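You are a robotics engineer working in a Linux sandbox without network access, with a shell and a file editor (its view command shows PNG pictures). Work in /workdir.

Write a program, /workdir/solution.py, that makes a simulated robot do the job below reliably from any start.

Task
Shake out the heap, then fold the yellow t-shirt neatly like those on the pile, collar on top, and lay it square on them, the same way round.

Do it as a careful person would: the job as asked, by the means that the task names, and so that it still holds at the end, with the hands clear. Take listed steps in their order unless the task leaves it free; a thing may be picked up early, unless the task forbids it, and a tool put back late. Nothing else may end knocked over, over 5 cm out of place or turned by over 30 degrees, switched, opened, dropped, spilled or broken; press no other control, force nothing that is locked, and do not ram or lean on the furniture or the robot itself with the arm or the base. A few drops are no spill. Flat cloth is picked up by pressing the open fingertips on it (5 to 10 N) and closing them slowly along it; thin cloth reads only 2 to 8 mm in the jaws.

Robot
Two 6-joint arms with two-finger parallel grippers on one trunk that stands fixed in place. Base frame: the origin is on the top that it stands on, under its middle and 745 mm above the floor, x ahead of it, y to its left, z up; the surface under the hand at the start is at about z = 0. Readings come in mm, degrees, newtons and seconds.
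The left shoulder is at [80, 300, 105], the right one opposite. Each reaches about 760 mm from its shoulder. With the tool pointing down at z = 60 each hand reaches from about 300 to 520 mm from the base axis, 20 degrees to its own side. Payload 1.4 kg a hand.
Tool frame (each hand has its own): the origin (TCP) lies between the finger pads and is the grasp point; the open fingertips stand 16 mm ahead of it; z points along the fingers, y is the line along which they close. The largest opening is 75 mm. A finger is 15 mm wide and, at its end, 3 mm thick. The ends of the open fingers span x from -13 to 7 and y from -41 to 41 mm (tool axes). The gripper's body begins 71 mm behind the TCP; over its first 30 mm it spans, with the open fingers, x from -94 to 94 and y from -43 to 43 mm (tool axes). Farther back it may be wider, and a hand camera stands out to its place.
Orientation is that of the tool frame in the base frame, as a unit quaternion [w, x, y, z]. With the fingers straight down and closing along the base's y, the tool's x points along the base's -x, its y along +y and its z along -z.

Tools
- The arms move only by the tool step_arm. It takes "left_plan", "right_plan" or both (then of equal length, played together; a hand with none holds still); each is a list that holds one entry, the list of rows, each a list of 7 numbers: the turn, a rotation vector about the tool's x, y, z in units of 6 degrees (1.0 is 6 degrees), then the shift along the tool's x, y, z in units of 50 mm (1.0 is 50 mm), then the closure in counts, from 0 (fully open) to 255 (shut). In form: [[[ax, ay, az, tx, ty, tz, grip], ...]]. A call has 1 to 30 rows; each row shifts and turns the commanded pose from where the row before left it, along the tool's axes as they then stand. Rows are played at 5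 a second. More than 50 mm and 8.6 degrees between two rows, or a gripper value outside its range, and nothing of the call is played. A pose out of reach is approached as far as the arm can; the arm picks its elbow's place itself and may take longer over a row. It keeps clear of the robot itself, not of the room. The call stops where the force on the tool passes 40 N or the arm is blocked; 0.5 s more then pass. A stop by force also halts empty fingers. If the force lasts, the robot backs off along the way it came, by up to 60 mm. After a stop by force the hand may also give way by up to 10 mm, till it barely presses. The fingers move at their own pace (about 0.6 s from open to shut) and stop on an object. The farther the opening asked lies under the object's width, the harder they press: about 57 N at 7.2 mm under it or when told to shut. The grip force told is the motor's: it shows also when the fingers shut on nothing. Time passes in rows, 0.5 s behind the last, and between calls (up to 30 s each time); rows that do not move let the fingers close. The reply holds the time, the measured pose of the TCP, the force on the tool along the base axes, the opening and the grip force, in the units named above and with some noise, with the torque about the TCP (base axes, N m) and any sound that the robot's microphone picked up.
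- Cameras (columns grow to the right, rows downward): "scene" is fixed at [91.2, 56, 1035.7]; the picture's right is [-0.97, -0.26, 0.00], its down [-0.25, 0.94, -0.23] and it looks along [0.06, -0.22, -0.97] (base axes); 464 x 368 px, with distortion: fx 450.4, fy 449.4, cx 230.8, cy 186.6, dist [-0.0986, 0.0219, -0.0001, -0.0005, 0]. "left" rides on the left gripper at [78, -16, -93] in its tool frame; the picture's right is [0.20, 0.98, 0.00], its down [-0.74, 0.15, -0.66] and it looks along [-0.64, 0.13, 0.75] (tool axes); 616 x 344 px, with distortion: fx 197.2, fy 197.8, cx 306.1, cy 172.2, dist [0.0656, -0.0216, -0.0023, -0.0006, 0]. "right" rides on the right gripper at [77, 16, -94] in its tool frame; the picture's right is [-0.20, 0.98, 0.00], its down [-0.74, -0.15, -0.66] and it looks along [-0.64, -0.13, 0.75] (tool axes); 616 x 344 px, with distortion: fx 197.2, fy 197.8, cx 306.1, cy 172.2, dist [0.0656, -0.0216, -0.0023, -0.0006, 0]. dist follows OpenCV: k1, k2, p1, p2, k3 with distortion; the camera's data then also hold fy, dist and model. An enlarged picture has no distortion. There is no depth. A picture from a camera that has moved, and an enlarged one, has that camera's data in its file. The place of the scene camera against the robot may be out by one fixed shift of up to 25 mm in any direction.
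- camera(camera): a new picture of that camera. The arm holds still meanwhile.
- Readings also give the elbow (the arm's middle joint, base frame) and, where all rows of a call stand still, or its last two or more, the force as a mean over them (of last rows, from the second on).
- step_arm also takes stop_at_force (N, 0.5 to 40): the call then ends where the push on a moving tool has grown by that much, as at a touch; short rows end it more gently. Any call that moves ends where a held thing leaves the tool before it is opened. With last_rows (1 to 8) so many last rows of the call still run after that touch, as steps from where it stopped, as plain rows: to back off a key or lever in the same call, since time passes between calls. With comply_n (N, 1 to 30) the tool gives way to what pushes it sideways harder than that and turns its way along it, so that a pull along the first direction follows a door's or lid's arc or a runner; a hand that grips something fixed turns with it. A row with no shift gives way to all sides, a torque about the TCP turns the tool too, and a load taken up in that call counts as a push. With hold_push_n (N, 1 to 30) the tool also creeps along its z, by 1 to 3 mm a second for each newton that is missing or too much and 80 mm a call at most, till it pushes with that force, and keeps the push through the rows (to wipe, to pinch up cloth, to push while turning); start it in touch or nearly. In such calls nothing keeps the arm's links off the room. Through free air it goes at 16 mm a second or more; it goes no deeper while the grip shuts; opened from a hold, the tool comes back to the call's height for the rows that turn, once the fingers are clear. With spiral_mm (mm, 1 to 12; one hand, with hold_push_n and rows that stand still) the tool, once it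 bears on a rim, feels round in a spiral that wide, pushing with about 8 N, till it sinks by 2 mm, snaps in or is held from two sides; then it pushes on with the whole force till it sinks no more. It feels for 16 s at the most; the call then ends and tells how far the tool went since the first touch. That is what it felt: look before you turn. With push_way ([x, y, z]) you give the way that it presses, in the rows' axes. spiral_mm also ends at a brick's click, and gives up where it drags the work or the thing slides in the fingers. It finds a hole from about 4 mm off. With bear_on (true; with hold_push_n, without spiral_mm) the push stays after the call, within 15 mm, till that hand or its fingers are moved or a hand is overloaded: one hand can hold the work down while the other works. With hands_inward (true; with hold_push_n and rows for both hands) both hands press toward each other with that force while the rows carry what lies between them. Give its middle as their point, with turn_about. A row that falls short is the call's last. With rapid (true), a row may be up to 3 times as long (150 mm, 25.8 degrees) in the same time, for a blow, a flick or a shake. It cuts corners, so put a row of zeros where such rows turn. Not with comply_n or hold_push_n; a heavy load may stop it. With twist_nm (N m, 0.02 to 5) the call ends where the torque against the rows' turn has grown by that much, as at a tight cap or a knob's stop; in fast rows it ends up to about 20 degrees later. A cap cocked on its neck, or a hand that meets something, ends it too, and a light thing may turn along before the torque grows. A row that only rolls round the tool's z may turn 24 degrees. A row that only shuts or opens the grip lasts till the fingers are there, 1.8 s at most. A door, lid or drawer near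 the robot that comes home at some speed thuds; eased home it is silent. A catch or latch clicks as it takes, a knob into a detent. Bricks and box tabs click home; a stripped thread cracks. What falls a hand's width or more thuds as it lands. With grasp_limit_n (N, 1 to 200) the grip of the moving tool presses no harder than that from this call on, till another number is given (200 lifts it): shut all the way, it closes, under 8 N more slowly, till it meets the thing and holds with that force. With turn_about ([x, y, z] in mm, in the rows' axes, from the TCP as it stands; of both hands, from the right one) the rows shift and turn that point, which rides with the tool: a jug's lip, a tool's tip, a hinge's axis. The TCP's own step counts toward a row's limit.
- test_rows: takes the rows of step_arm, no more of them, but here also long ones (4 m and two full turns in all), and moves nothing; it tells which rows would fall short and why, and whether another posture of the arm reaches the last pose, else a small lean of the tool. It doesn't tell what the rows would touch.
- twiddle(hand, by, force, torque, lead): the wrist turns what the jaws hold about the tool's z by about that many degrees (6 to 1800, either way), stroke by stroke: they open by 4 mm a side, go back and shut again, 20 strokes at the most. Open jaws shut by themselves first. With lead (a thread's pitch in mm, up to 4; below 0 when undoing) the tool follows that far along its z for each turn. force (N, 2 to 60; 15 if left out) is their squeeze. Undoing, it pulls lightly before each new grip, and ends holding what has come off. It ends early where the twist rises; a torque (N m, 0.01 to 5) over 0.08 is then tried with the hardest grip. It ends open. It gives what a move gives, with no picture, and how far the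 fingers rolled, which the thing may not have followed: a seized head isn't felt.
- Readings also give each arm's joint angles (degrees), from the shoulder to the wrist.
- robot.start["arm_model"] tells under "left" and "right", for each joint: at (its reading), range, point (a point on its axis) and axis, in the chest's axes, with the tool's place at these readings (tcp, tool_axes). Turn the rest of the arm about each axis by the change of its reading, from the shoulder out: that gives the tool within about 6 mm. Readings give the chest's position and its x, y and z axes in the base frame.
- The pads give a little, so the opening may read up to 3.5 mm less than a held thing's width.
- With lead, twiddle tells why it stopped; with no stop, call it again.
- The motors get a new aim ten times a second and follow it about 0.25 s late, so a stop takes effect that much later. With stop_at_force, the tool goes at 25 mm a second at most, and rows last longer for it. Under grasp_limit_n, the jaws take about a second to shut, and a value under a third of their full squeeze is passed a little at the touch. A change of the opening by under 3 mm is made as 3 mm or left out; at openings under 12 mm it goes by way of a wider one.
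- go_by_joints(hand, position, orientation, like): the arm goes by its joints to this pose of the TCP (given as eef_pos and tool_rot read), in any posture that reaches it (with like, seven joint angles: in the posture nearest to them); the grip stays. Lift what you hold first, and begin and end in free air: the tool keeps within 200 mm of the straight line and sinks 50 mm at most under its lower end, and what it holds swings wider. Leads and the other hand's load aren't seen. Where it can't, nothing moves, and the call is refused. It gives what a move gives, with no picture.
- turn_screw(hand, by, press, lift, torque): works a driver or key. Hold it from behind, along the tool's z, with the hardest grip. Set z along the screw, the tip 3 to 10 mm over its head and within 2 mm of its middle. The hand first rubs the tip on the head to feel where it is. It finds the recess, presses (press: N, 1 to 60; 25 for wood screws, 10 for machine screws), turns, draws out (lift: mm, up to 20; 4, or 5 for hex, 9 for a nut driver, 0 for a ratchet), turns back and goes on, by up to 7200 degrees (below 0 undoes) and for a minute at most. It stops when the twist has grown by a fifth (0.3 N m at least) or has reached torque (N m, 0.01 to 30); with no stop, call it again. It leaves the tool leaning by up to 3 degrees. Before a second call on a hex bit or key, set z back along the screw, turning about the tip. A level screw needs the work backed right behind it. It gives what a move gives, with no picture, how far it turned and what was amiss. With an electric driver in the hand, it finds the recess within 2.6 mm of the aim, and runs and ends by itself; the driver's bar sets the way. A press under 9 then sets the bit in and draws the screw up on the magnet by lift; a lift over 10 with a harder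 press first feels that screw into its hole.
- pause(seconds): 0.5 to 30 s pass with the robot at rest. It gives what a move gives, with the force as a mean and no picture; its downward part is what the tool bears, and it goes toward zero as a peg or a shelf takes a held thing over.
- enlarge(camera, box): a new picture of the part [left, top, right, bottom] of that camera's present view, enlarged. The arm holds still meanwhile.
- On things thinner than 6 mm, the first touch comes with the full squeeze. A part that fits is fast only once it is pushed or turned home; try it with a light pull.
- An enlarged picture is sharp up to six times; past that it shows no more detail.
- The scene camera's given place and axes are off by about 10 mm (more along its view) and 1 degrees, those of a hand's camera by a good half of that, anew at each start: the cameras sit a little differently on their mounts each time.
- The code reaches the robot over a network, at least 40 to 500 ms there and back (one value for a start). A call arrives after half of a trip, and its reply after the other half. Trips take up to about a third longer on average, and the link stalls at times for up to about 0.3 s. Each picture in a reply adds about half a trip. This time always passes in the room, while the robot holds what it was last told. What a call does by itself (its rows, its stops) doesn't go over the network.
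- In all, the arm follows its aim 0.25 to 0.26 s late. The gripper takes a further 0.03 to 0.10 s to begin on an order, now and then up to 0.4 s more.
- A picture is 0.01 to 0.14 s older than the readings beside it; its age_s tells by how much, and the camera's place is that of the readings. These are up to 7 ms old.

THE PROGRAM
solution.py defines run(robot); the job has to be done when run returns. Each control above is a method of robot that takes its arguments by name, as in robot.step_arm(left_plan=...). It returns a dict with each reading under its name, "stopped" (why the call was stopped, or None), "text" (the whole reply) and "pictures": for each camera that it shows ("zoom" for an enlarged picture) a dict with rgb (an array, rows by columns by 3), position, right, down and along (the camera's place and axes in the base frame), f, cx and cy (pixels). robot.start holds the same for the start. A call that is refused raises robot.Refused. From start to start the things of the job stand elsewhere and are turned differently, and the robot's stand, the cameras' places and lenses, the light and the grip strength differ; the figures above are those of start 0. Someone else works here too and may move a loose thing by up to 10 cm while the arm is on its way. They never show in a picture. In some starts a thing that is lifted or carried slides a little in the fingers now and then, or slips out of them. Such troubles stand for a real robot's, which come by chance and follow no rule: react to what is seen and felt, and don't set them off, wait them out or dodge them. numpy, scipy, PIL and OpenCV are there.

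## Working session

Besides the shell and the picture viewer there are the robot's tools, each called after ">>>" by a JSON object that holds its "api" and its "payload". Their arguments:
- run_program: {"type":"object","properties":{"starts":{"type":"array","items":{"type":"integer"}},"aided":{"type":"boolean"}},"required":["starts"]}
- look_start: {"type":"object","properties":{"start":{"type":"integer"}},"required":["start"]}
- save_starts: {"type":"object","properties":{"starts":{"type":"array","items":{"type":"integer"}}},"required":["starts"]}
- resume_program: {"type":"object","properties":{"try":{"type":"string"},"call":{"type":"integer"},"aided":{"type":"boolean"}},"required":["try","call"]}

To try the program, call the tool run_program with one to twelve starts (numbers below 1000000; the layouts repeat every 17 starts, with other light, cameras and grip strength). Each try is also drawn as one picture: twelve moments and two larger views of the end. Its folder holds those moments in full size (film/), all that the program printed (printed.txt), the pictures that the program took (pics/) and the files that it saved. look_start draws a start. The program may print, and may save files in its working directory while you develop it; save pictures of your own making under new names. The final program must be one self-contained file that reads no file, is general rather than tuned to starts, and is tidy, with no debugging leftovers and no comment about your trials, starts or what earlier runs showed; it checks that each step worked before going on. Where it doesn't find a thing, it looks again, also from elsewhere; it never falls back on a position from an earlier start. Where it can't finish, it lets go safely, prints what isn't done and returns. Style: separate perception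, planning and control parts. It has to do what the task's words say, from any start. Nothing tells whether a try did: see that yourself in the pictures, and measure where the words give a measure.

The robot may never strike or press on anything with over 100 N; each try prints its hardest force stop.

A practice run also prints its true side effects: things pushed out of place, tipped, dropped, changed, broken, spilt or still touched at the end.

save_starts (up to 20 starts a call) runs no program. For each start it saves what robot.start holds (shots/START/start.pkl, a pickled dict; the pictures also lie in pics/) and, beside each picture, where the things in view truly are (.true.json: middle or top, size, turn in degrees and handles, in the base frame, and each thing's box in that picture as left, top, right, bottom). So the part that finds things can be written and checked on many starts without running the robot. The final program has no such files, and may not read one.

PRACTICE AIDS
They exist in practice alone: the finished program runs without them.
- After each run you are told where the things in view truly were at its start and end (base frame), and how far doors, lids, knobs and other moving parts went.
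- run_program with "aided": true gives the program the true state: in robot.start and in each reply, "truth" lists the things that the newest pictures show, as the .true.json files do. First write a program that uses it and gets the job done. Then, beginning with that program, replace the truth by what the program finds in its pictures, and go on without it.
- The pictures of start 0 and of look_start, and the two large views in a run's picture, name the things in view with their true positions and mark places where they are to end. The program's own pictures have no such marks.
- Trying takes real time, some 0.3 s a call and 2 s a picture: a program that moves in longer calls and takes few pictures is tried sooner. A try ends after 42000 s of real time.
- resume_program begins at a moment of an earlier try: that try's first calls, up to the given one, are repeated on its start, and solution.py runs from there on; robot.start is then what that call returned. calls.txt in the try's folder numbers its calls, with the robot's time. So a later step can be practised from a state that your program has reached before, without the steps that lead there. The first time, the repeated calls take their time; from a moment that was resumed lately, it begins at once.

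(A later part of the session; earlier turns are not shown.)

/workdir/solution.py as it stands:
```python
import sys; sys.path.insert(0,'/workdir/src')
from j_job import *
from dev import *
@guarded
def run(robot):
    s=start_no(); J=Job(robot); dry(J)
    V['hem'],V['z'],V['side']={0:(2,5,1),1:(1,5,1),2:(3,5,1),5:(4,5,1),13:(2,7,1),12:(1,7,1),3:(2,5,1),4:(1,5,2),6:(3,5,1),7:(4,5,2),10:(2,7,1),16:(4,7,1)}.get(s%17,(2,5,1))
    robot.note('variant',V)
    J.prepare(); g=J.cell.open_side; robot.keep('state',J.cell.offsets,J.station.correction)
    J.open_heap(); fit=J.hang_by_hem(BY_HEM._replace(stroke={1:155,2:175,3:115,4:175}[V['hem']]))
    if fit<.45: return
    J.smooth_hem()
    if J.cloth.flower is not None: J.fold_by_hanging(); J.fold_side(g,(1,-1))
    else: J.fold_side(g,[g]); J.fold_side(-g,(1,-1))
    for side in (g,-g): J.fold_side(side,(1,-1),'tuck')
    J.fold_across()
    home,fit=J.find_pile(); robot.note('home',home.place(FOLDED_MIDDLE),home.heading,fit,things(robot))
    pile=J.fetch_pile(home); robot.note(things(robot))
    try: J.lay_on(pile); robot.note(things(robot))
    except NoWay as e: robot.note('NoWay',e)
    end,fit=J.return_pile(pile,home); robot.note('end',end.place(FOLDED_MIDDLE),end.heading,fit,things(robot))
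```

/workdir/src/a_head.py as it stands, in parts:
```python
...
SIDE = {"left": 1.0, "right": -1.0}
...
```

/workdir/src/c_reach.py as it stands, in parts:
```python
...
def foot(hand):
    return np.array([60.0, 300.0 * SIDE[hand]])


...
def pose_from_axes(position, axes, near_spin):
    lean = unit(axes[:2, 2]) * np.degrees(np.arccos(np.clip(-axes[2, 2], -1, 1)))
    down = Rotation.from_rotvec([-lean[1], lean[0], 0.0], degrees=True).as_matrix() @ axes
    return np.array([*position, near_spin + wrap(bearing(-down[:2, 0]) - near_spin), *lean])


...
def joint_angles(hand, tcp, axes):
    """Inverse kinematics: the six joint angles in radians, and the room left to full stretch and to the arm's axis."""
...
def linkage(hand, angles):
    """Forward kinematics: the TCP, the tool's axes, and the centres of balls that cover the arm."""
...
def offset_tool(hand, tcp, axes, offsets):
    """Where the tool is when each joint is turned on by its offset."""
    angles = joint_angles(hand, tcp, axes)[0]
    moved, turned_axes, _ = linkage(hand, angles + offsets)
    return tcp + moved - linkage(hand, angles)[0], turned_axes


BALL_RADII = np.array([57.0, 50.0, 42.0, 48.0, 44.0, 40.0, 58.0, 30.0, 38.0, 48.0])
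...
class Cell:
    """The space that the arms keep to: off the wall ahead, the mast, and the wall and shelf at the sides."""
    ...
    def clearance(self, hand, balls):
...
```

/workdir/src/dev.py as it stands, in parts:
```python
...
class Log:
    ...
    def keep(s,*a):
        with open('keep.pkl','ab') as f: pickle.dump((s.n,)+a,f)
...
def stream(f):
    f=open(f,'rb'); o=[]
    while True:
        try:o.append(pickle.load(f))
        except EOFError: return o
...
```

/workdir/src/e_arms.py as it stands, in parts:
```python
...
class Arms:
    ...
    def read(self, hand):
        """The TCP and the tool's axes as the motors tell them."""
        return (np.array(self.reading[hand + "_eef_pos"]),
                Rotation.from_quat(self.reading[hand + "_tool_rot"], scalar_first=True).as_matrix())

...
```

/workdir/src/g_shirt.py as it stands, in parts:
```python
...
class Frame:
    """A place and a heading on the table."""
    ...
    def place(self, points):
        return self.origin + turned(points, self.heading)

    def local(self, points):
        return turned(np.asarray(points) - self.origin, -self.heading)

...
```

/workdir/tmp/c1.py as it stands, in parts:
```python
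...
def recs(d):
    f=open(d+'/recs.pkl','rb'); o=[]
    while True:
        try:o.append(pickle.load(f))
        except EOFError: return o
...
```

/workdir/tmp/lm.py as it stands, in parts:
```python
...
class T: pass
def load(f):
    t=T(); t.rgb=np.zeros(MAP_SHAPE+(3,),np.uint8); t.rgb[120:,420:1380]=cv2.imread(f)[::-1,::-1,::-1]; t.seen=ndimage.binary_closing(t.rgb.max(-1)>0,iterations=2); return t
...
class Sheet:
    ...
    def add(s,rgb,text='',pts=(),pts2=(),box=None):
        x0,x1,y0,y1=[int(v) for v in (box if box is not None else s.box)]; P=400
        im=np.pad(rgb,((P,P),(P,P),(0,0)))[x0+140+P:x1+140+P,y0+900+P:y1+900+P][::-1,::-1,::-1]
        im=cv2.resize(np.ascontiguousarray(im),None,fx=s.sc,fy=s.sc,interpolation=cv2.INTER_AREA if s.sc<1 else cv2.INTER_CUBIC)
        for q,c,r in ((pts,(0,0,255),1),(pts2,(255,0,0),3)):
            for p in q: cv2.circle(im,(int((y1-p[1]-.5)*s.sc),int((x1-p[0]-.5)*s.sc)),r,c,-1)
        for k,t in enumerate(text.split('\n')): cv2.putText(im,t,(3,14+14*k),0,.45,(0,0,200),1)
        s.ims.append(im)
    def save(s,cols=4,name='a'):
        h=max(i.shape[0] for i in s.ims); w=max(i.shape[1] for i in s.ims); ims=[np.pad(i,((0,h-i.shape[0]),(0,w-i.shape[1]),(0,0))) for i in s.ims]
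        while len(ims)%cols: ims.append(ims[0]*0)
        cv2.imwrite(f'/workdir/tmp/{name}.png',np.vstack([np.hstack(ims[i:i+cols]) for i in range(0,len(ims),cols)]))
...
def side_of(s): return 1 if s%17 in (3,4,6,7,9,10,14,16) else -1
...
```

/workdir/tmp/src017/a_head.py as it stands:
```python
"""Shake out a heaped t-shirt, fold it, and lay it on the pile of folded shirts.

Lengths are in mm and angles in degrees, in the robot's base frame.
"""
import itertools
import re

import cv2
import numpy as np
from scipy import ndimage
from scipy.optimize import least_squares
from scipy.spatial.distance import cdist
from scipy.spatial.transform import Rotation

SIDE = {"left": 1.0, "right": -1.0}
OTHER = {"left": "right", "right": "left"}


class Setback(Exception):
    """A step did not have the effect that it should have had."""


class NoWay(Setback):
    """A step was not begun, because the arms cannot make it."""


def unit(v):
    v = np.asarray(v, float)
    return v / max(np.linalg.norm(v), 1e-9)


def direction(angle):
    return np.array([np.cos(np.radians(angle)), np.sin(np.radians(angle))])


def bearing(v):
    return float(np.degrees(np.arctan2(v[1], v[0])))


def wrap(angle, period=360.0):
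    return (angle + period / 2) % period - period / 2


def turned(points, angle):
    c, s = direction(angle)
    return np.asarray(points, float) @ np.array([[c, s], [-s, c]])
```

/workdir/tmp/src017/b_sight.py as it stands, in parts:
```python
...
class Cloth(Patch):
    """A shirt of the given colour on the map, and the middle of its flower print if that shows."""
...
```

```bash
cd /workdir; for s in 1 5 7 10; do echo == $s; grep "passed its limit" runs/018_start$s/log.txt | cut -c1-900; done
cat > tmp/e9.py <<'E'
import sys; sys.path.insert(0,'tmp'); sys.path.insert(0,'src')
from lm import *
from c_reach import *
C=Cell()
for s,n in ((1,107),(5,54),(7,94),(10,41)):
    R=stream(f'runs/018_start{s}/recs.pkl'); C.open_side=side_of(s)
    x=[x for x in R if x[0]==n][0]; r=x[3]; prev=[x for x in R if x[0]<n and 'left_eef_pos' in x[3]][-1][3]
    print(s,{k:np.round(np.array(v[0])*[6,6,6,50,50,50,1]).astype(int).tolist() for k,v in x[2].items() if k.endswith('plan')})
    for nm,rr in (('before',prev),('after',r)):
        B={};o=''
        for h in SIDE:
            p=np.array(rr[h+'_eef_pos']);A=Rotation.from_quat(rr[h+'_tool_rot'],scalar_first=True).as_matrix()
            a,room=joint_angles(h,p,A); B[h]=linkage(h,a)[2]
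            o+=f"\n     {pose_from_axes(p,A,0).round().astype(int).tolist()} j={np.degrees(a).round().astype(int).tolist()} cl={C.clearance(h,B[h]):.0f} {B[h][3:9].round().astype(int).tolist()}"
        G=np.linalg.norm(B['left'][:,None]-B['right'],axis=-1)-BALL_RADII[:,None]-BALL_RADII
        print(s,nm,o,round(G.min()),[int(v) for v in np.unravel_index(G.argmin(),G.shape)])
E
python tmp/e9.py
```

```text
== 1
107 step_arm real=1985 t=185.6 left_plan=3 right_plan=3 rapid=True | l [123.9, 78.4, 23.0] F=[0, 2, 5] gap=43.4 | r [122.3, -79.1, 21.4] F=[0, -5, 12] gap=43.4 STOP stopped in row 3 (right hand): the force on the tool passed its limit at 44 N (the reading
a_head.Setback: stopped in row 3 (right hand): the force on the tool passed its limit at 44 N (the readings are from after the stop); the commanded pose is now the measured one
== 5
54 step_arm real=1042 t=114.9 left_plan=4 right_plan=4 rapid=True | l [217.6, 210.1, 18.2] F=[4, -5, 17] gap=15.7 | r [198.9, -276.9, 22.0] F=[0, 0, 1] gap=15.9 STOP stopped in row 3 (left hand): the force on the tool passed its limit at 50 N (the readings
a_head.Setback: stopped in row 3 (left hand): the force on the tool passed its limit at 50 N (the readings are from after the stop); the commanded pose is now the measured one
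== 7
94 step_arm real=2148 t=162.1 left_plan=3 right_plan=3 | l [393.4, 200.4, 37.6] F=[0, 0, -1] gap=43.2 | r [214.3, 202.7, 28.3] F=[0, -1, 3] gap=43.0 STOP stopped in row 3 (right hand): the force on the tool passed its limit at 40 N (the reading
a_head.Setback: stopped in row 3 (right hand): the force on the tool passed its limit at 40 N (the readings are from after the stop); the commanded pose is now the measured one
== 10
41 step_arm real=185 t=69.3 left_plan=3 right_plan=3 | l [157.2, 115.0, 27.0] F=[0, 1, 4] gap=42.2 | r [228.8, -69.0, 25.9] F=[-1, 0, 0] gap=42.2 STOP stopped in row 3 (left hand): the force on the tool passed its limit at 48 N (the readings
a_head.Setback: stopped in row 3 (left hand): the force on the tool passed its limit at 48 N (the readings are from after the stop); the commanded pose is now the measured one
1 {'left_plan': [[-6, 11, 1, 20, 3, 21, 109], [-6, 11, 2, 10, 0, 17, 109], [0, 0, 0, 5, -1, 12, 109]], 'right_plan': [[0, 0, 0, 18, 2, 24, 109], [0, 0, 0, 12, 2, 16, 109], [0, 0, 0, 8, 1, 11, 109]]}
1 before 
     [123, 80, 79, -117, -25, -36] j=[-53, -21, 136, 48, -41, 57] cl=5 [[164, 161, 300], [214, 94, 248], [176, 144, 229], [150, 107, 181], [169, 192, 95], [135, 92, 125]]
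     [124, -79, 76, 125, -17, 32] j=[61, -25, 138, 45, 30, -58] cl=47 [[136, -163, 304], [178, -85, 260], [149, -138, 236], [131, -103, 183], [174, -187, 104], [127, -90, 124]] 95 [6, 6]
1 after 
     [124, 78, 23, -116, -4, -21] j=[-74, -16, 142, 35, -10, 40] cl=6 [[110, 125, 263], [134, 42, 215], [117, 101, 193], [112, 77, 132], [149, 183, 81], [119, 78, 72]]
     [122, -79, 21, 125, -18, 32] j=[61, -21, 148, 30, 31, -58] cl=15 [[136, -162, 249], [179, -85, 205], [150, -138, 181], [130, -103, 128], [173, -187, 48], [126, -90, 69]] 48 [4, 4]
5 {'left_plan': [[-7, 11, 2, 14, 16, 1, 201], [-6, 8, 1, 14, 15, 5, 201], [-4, 3, 0, 3, 9, -20, 201], [-1, 1, 0, 5, 11, -19, 201]], 'right_plan': [[-6, 5, 0, 20, -5, 4, 201], [-4, 1, -1, 20, -5, 5, 201], [-2, -1, 0, 7, 7, -20, 201], [0, 0, 0, 6, 8, -20, 201]]}
5 before 
     [216, 209, 20, -13, 15, 10] j=[-40, -12, 140, 47, 17, -26] cl=3 [[210, 174, 261], [265, 128, 193], [215, 170, 187], [232, 181, 124], [115, 197, 89], [223, 196, 67]]
     [216, -252, 21, 47, -13, -4] j=[22, 4, 129, 61, 1, -25] cl=8 [[299, -202, 246], [341, -185, 158], [282, -209, 174], [267, -213, 109], [174, -291, 129], [239, -234, 61]] 236 [4, 4]
5 after 
     [218, 210, 18, -12, 6, 17] j=[-39, 0, 132, 54, 17, -28] cl=10 [[249, 148, 252], [293, 112, 172], [243, 153, 178], [250, 172, 115], [129, 185, 98], [232, 193, 62]]
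     [199, -277, 22, 47, -23, -3] j=[15, 8, 129, 66, 3, -32] cl=7 [[317, -230, 231], [348, -221, 137], [290, -237, 162], [265, -240, 101], [175, -318, 135], [229, -260, 58]] 252 [4, 4]
7 {'left_plan': [[0, 0, 0, 12, 3, 27, 109], [0, 0, 0, 8, 2, 18, 109], [0, 0, 0, 6, 1, 13, 109]], 'right_plan': [[0, 0, 0, 18, 2, 24, 109], [0, 0, 0, 12, 2, 16, 109], [0, 0, 0, 12, 2, 16, 109]]}
7 before 
     [393, 201, 89, -42, 16, -20] j=[-12, 7, 106, 47, -16, 26] cl=108 [[353, 236, 327], [438, 218, 280], [378, 231, 258], [396, 208, 198], [303, 266, 141], [394, 204, 138]]
     [215, 203, 78, 58, 23, 28] j=[76, 37, 71, 38, -15, 14] cl=47 [[160, 117, 299], [183, 209, 274], [170, 157, 238], [195, 187, 184], [135, 114, 105], [206, 196, 126]] 42 [0, 4]
7 after 
     [393, 200, 38, -42, 16, -20] j=[-12, 10, 114, 36, -16, 26] cl=57 [[356, 235, 276], [440, 216, 229], [380, 229, 207], [398, 208, 147], [304, 266, 91], [395, 203, 87]]
     [214, 203, 28, 58, 23, 28] j=[77, 38, 80, 28, -15, 14] cl=30 [[160, 117, 249], [182, 209, 224], [169, 157, 188], [194, 187, 135], [135, 114, 56], [205, 196, 76]] 31 [9, 4]
10 {'left_plan': [[0, 0, 0, 9, -2, 28, 112], [0, 0, 0, 6, -2, 19, 112], [0, 0, 0, 4, -1, 12, 112]], 'right_plan': [[0, 0, 0, -14, 0, 26, 112], [0, 0, 0, -10, 0, 18, 112], [0, 0, 0, -7, 0, 13, 112]]}
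10 before 
     [157, 115, 75, -105, -1, -18] j=[-63, -21, 133, 53, -9, 41] cl=29 [[139, 144, 317], [176, 71, 264], [148, 127, 246], [147, 106, 183], [164, 220, 138], [153, 111, 123]]
     [230, -70, 78, -20, -27, 9] j=[34, 23, 98, 78, 22, 50] cl=17 [[363, -95, 272], [394, -74, 181], [343, -108, 202], [312, -98, 144], [214, -45, 196], [267, -83, 107]] 65 [4, 7]
10 after 
     [157, 115, 27, -105, -1, -18] j=[-63, -18, 142, 40, -9, 41] cl=25 [[139, 145, 269], [177, 72, 216], [148, 127, 198], [147, 106, 135], [164, 220, 90], [153, 111, 76]]
     [229, -69, 26, -21, -28, 10] j=[34, 28, 104, 67, 23, 50] cl=25 [[363, -96, 218], [394, -75, 127], [343, -109, 148], [312, -99, 91], [215, -45, 145], [266, -82, 55]] 68 [4, 7]
```

```bash
cd /workdir && python tmp/maps.py 018_start12,018_start13,018_start16,018_start0 cuff,hem,side,half,laid 6 0.42 60 660 -380 380; python - <<'E'
import sys; sys.path.insert(0,'tmp'); sys.path.insert(0,'src')
from lm import *
R=stream('runs/018_start12/recs.pkl')
for x in R[::-1]:
    if x[3].get('truth') and x[1]=='camera':
        for t in x[3]['truth']: print(t)
        break
E
```

```text
{'name': 'yellow t-shirt', 'centre': [334.0, -554.0, 61.0], 'corners': [[438.0, -642.0, 73.0], [437.0, -476.0, 72.0], [227.0, -433.0, 45.0], [233.0, -664.0, 48.0]], 'top_z': 86.0, 'own_corners': [[270.0, -595.0, 52.0], [289.0, -458.0, 26.0], [236.0, -556.0, 53.0], [260.0, -563.0, 62.0]], 'lies_open': 0.33, 'neck': [205.0, -549.0, 48.0]}
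{'name': 'shirt board', 'centre': [320.0, -563.0, 4.0], 'size': [220.0, 270.0, 8.0], 'yaw': 88.0, 'tilt': 0, 'foot_top_z': [0.0, 8.0]}
```

View /workdir/tmp/a.png

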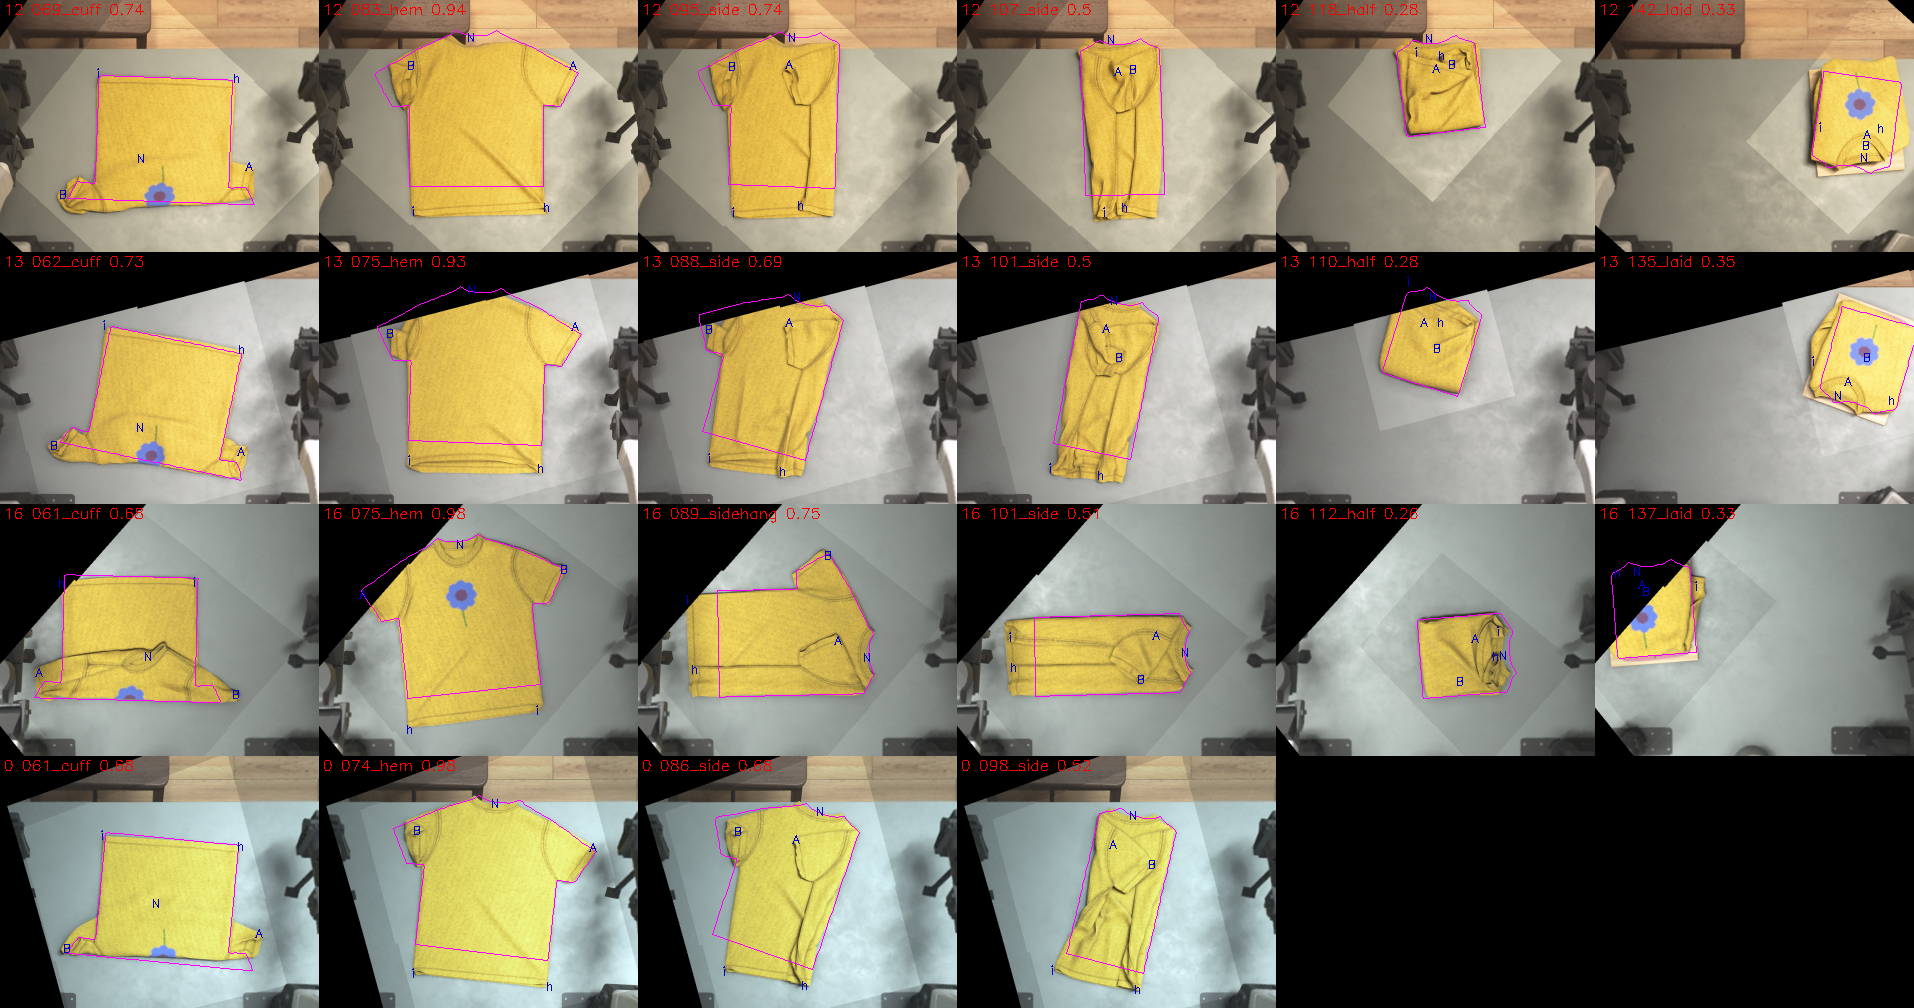

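```bash
cd /workdir
python tmp/maps.py 018_start12,018_start13,018_start2,018_start0,018_start1 cuff,hem 10 0.95 150 600 120 320
```

```text
(no output)
```

View /workdir/tmp/a.png

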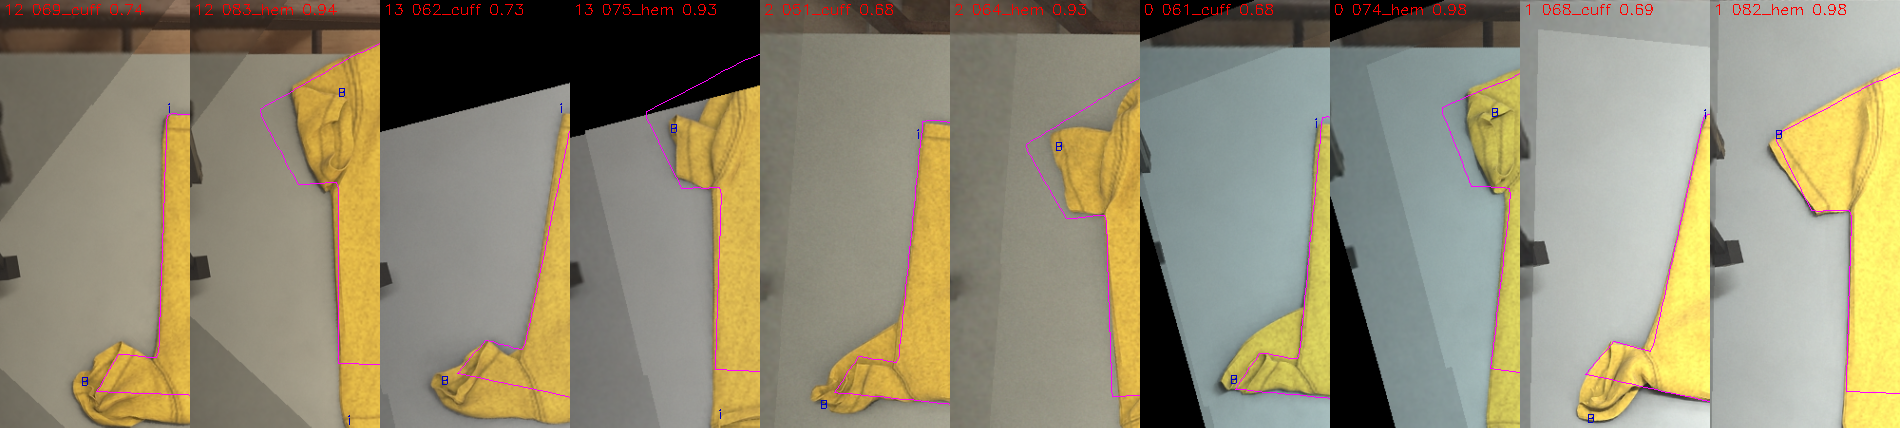

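```bash
cd /workdir && grep -n "BY_HEM\|BY_CUFFS =" tmp/src017/i_plans.py; cat runs/017_start0/solution.py | sed -n 5,14p; python tmp/maps.py 017,018 hem 8 0.36 80 640 -320 320
```

```text
def run(robot):
    s=start_no(); J=Job(robot); dry(J)
    y,shakes={0:(42,1),1:(42,0),2:(42,2),5:(42,1),8:(20,1),11:(42,2),3:(42,1),4:(42,0),6:(42,2),9:(20,1),14:(42,1),16:(42,2)}.get(s%17,(42,1))
    def follow(paths):
        J.arms.play(paths)
        if J.handler.empty(paths): robot.note('SLIPPED',J.handler.empty(paths))
    J.handler.follow=follow
    J.prepare(); g=J.cell.open_side; robot.keep('state',J.cell.offsets,J.station.correction)
    J.open_heap(); fit=J.hang_by_hem(y,shakes)
    if fit<.45: return
```

View /workdir/tmp/a.png

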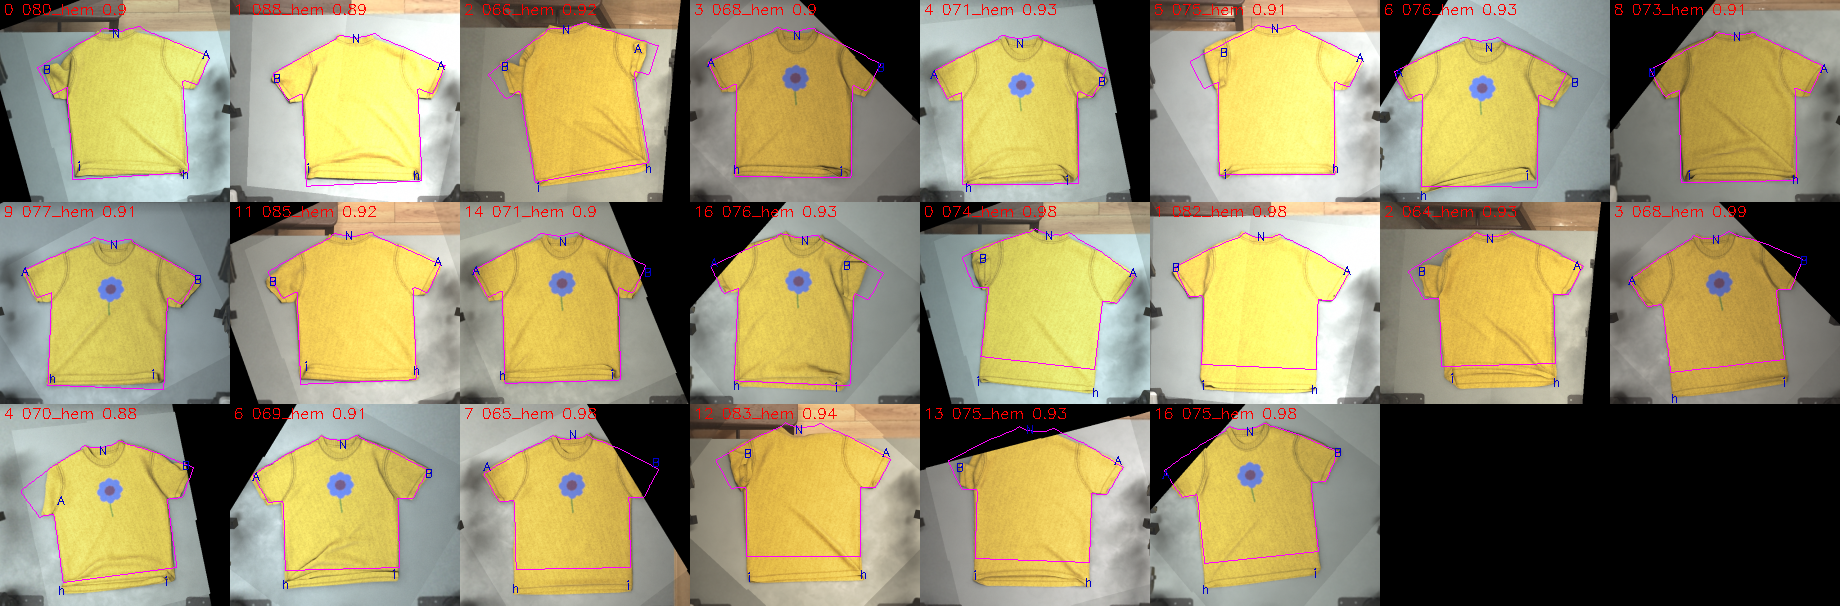

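```bash
cd /workdir && cat > tmp/e10.py <<'E'
import sys; sys.path.insert(0,'tmp'); sys.path.insert(0,'src')
from lm import *
from c_reach import *
rows=[]
for d in sorted(glob.glob('runs/01[78]_*')):
    K=[k for k in stream(d+'/keep.pkl') if k[1]=='state']
    if not K: continue
    off=K[0][2]; R=[x for x in stream(d+'/recs.pkl')]; L=open(d+'/log.txt').read().split('\n')
    for i,l in enumerate(L):
        if l.startswith('# take'):
            n=int(L[i+1].split()[0]); x=[x for x in R if x[0]==n][0]; r=x[3]
            for h in SIDE:
                if h+'_plan' not in x[2]: continue
                p=np.array(r[h+'_eef_pos']);A=Rotation.from_quat(r[h+'_tool_rot'],scalar_first=True).as_matrix(); p,A=offset_tool(h,p,A,off[h])
                B=linkage(h,joint_angles(h,p,A)[0])[2]
                low=p[2]+16*A[2,2]-5.5*abs(A[2,0])-r[h+'_finger_gap']/2*abs(A[2,1])
                body=min((p+A@[sx*94,sy*43,-71])[2] for sx in (1,-1) for sy in (1,-1))
                rows.append((np.linalg.norm(p[:2]-foot(h)),r[h+'_contact_force'][2],low,B[7,2],np.degrees(np.arcsin(-A[2,0])),bool(r['stopped'] and h in r['stopped'][:40]),d[5:]+h[0]+str(n)))
rows.sort()
a=np.array([r[:6] for r in rows],float)
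for lo,hi in ((0,200),(200,240),(240,300),(300,380),(380,460),(460,540),(540,700)):
    m=(a[:,0]>=lo)&(a[:,0]<hi)&(a[:,5]==0); print(lo,hi,m.sum(),'F',np.percentile(a[m,1],[0,25,50,75,100]),'low',np.percentile(a[m,2],[0,25,50,75,100]))
print([tuple(np.round(r[:5]).tolist())+(r[6],) for r in rows if r[5]])
print([tuple(np.round(r[:5]).tolist())+(r[6],) for r in sorted(rows,key=lambda r:r[3])[:14]])
E
python tmp/e10.py
```

```text
0 200 11 F [-1.   0.2  0.7  2.3 16. ] low [ 0.8 31.7 58.4 60.9 63. ]
200 240 16 F [ 0.5  1.4 11.2 23.1 27.8] low [ 2.1  2.9  4.7 61.1 62.3]
240 300 23 F [-1.   0.1  1.6 21.6 25.6] low [-1.9  2.   7.7 58.7 62.7]
300 380 50 F [-1.   0.7  1.4  9.3 26.9] low [-1.1  1.1 57.1 61.2 64.7]
380 460 61 F [-2.   0.2  1.5 10.6 17.1] low [ -2.1  -0.4  57.1  62.1 118.9]
460 540 28 F [-1.9 -0.4  4.  12.1 15.8] low [ -1.2   1.2  28.6  63.3 112. ]
540 700 21 F [-1.7 -0.7  0.6  6.7 20.1] low [ 0.2  6.9 60.2 64.2 69.3]
[(208.0, 4.0, 11.0, 89.0, 20.0, '018_start10l41'), (232.0, 12.0, 5.0, 51.0, 36.0, '018_start1r107'), (527.0, 3.0, 10.0, 56.0, 36.0, '018_start7r94')]
[(648.0, 7.0, 6.0, 28.0, 47.0, '018_start16r77'), (520.0, 14.0, -1.0, 42.0, 38.0, '018_start13r90'), (554.0, 10.0, 0.0, 42.0, 38.0, '018_start6r98'), (614.0, 10.0, 4.0, 43.0, 40.0, '018_start7r67'), (599.0, 7.0, 4.0, 43.0, 39.0, '018_start6r84'), (523.0, 9.0, 1.0, 43.0, 38.0, '018_start7r81'), (622.0, 8.0, 5.0, 43.0, 39.0, '018_start3r70'), (528.0, 14.0, 0.0, 45.0, 37.0, '018_start3r84'), (322.0, 6.0, 0.0, 46.0, 37.0, '018_start16l103'), (524.0, 16.0, 0.0, 46.0, 37.0, '018_start16r91'), (264.0, 21.0, 3.0, 47.0, 37.0, '018_start12l109'), (462.0, 7.0, 3.0, 50.0, 37.0, '018_start16r126'), (553.0, 20.0, 7.0, 51.0, 37.0, '018_start16r103'), (232.0, 12.0, 5.0, 51.0, 36.0, '018_start1r107')]
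```

```bash
cd /workdir && cat > tmp/e11.py <<'E'
import sys; sys.path.insert(0,'tmp'); sys.path.insert(0,'src')
from lm import *
S=Sheet(0.9)
for d in sorted(glob.glob('runs/01[78]_*')):
    try: M=stream(d+'/maps.pkl')
    except Exception: continue
    for f,marks,lines,truth in M:
        if 'pile' not in f: continue
        t=[t for t in truth if 'pink' in t['name']]
        if not t: continue
        t=t[0]; T=load(d+'/'+f); c=Cloth(T,pink); F=Frame(np.array(t['centre'][:2]),t['yaw']+90)
        L=F.local(c.outline); print(d,t['centre'],t['size'],t['yaw'],L.min(0),L.max(0),F.local(c.flower) if c.flower is not None else None)
        x,y=t['centre'][:2]; S.add(T.rgb,d[5:],F.place([[u,v] for u in np.linspace(-114.5,114.5,20) for v in (-94.5,94.5)]+[[u,v] for v in np.linspace(-94.5,94.5,20) for u in (-114.5,114.5)]),box=(x-170,x+170,y-170,y+170))
S.save(6)
E
python tmp/e11.py; grep -h -A3 "^# take" runs/018_start1[236]/log.txt | grep -o "gap=[0-9.]* \|^# take" | head -0; for s in 12 13 16; do grep -B1 "^# pinched" runs/018_start$s/log.txt | grep -o "gap=[0-9.]*" | tr '\n' ' '; echo; done
```

```text
runs/017_start2 [396.0, -263.0, 39.0] [189.0, 229.0, 21.0] 81.0 [-114.3  -85.8] [102.2  21. ] [-37.7  -8.9]
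runs/017_start3 [386.0, 242.0, 39.0] [189.0, 229.0, 21.0] -84.0 [-106.8  -93.1] [114.6  91.7] [-27.6   1.8]
runs/017_start4 [381.0, 265.0, 39.0] [189.0, 229.0, 21.0] -82.0 [-102.5 -103.5] [114.3  79.2] [-23.6  -7.6]
runs/017_start6 [391.0, 250.0, 39.0] [189.0, 229.0, 21.0] -78.0 [-102.7  -85.9] [102.8  88.9] [-24.5   6.8]
runs/017_start9 [386.0, 254.0, 39.0] [189.0, 229.0, 21.0] -82.0 [-114.9  -96.8] [104.9  89.8] [-34.2  -0.4]
runs/018_start12 [403.0, -257.0, 39.0] [189.0, 229.0, 21.0] 96.0 [-99.6 -95.8] [118.2  88.1] [-24.3  -1.1]
runs/018_start13 [429.0, -254.0, 39.0] [189.0, 229.0, 21.0] 71.0 [-104.9  -83.2] [119.  101.1] [-27.    9.4]
runs/018_start16 [388.0, 248.0, 39.0] [189.0, 229.0, 21.0] -84.0 [-103.8  -91.5] [99.8 84.7] [-26.3   1.5]
gap=2.4 gap=2.2 gap=2.2 gap=1.3 gap=2.9 gap=2.4 gap=3.3 gap=2.2 gap=2.0 gap=2.6 gap=5.1 gap=6.2 
gap=2.3 gap=2.3 gap=3.2 gap=2.0 gap=2.9 gap=2.0 gap=3.5 gap=2.0 gap=2.6 gap=2.3 gap=8.4 gap=8.7 
gap=1.8 gap=2.4 gap=2.1 gap=2.4 gap=3.3 gap=3.3 gap=2.4 gap=3.0 gap=2.7 gap=2.1 gap=4.8 gap=3.0 
```

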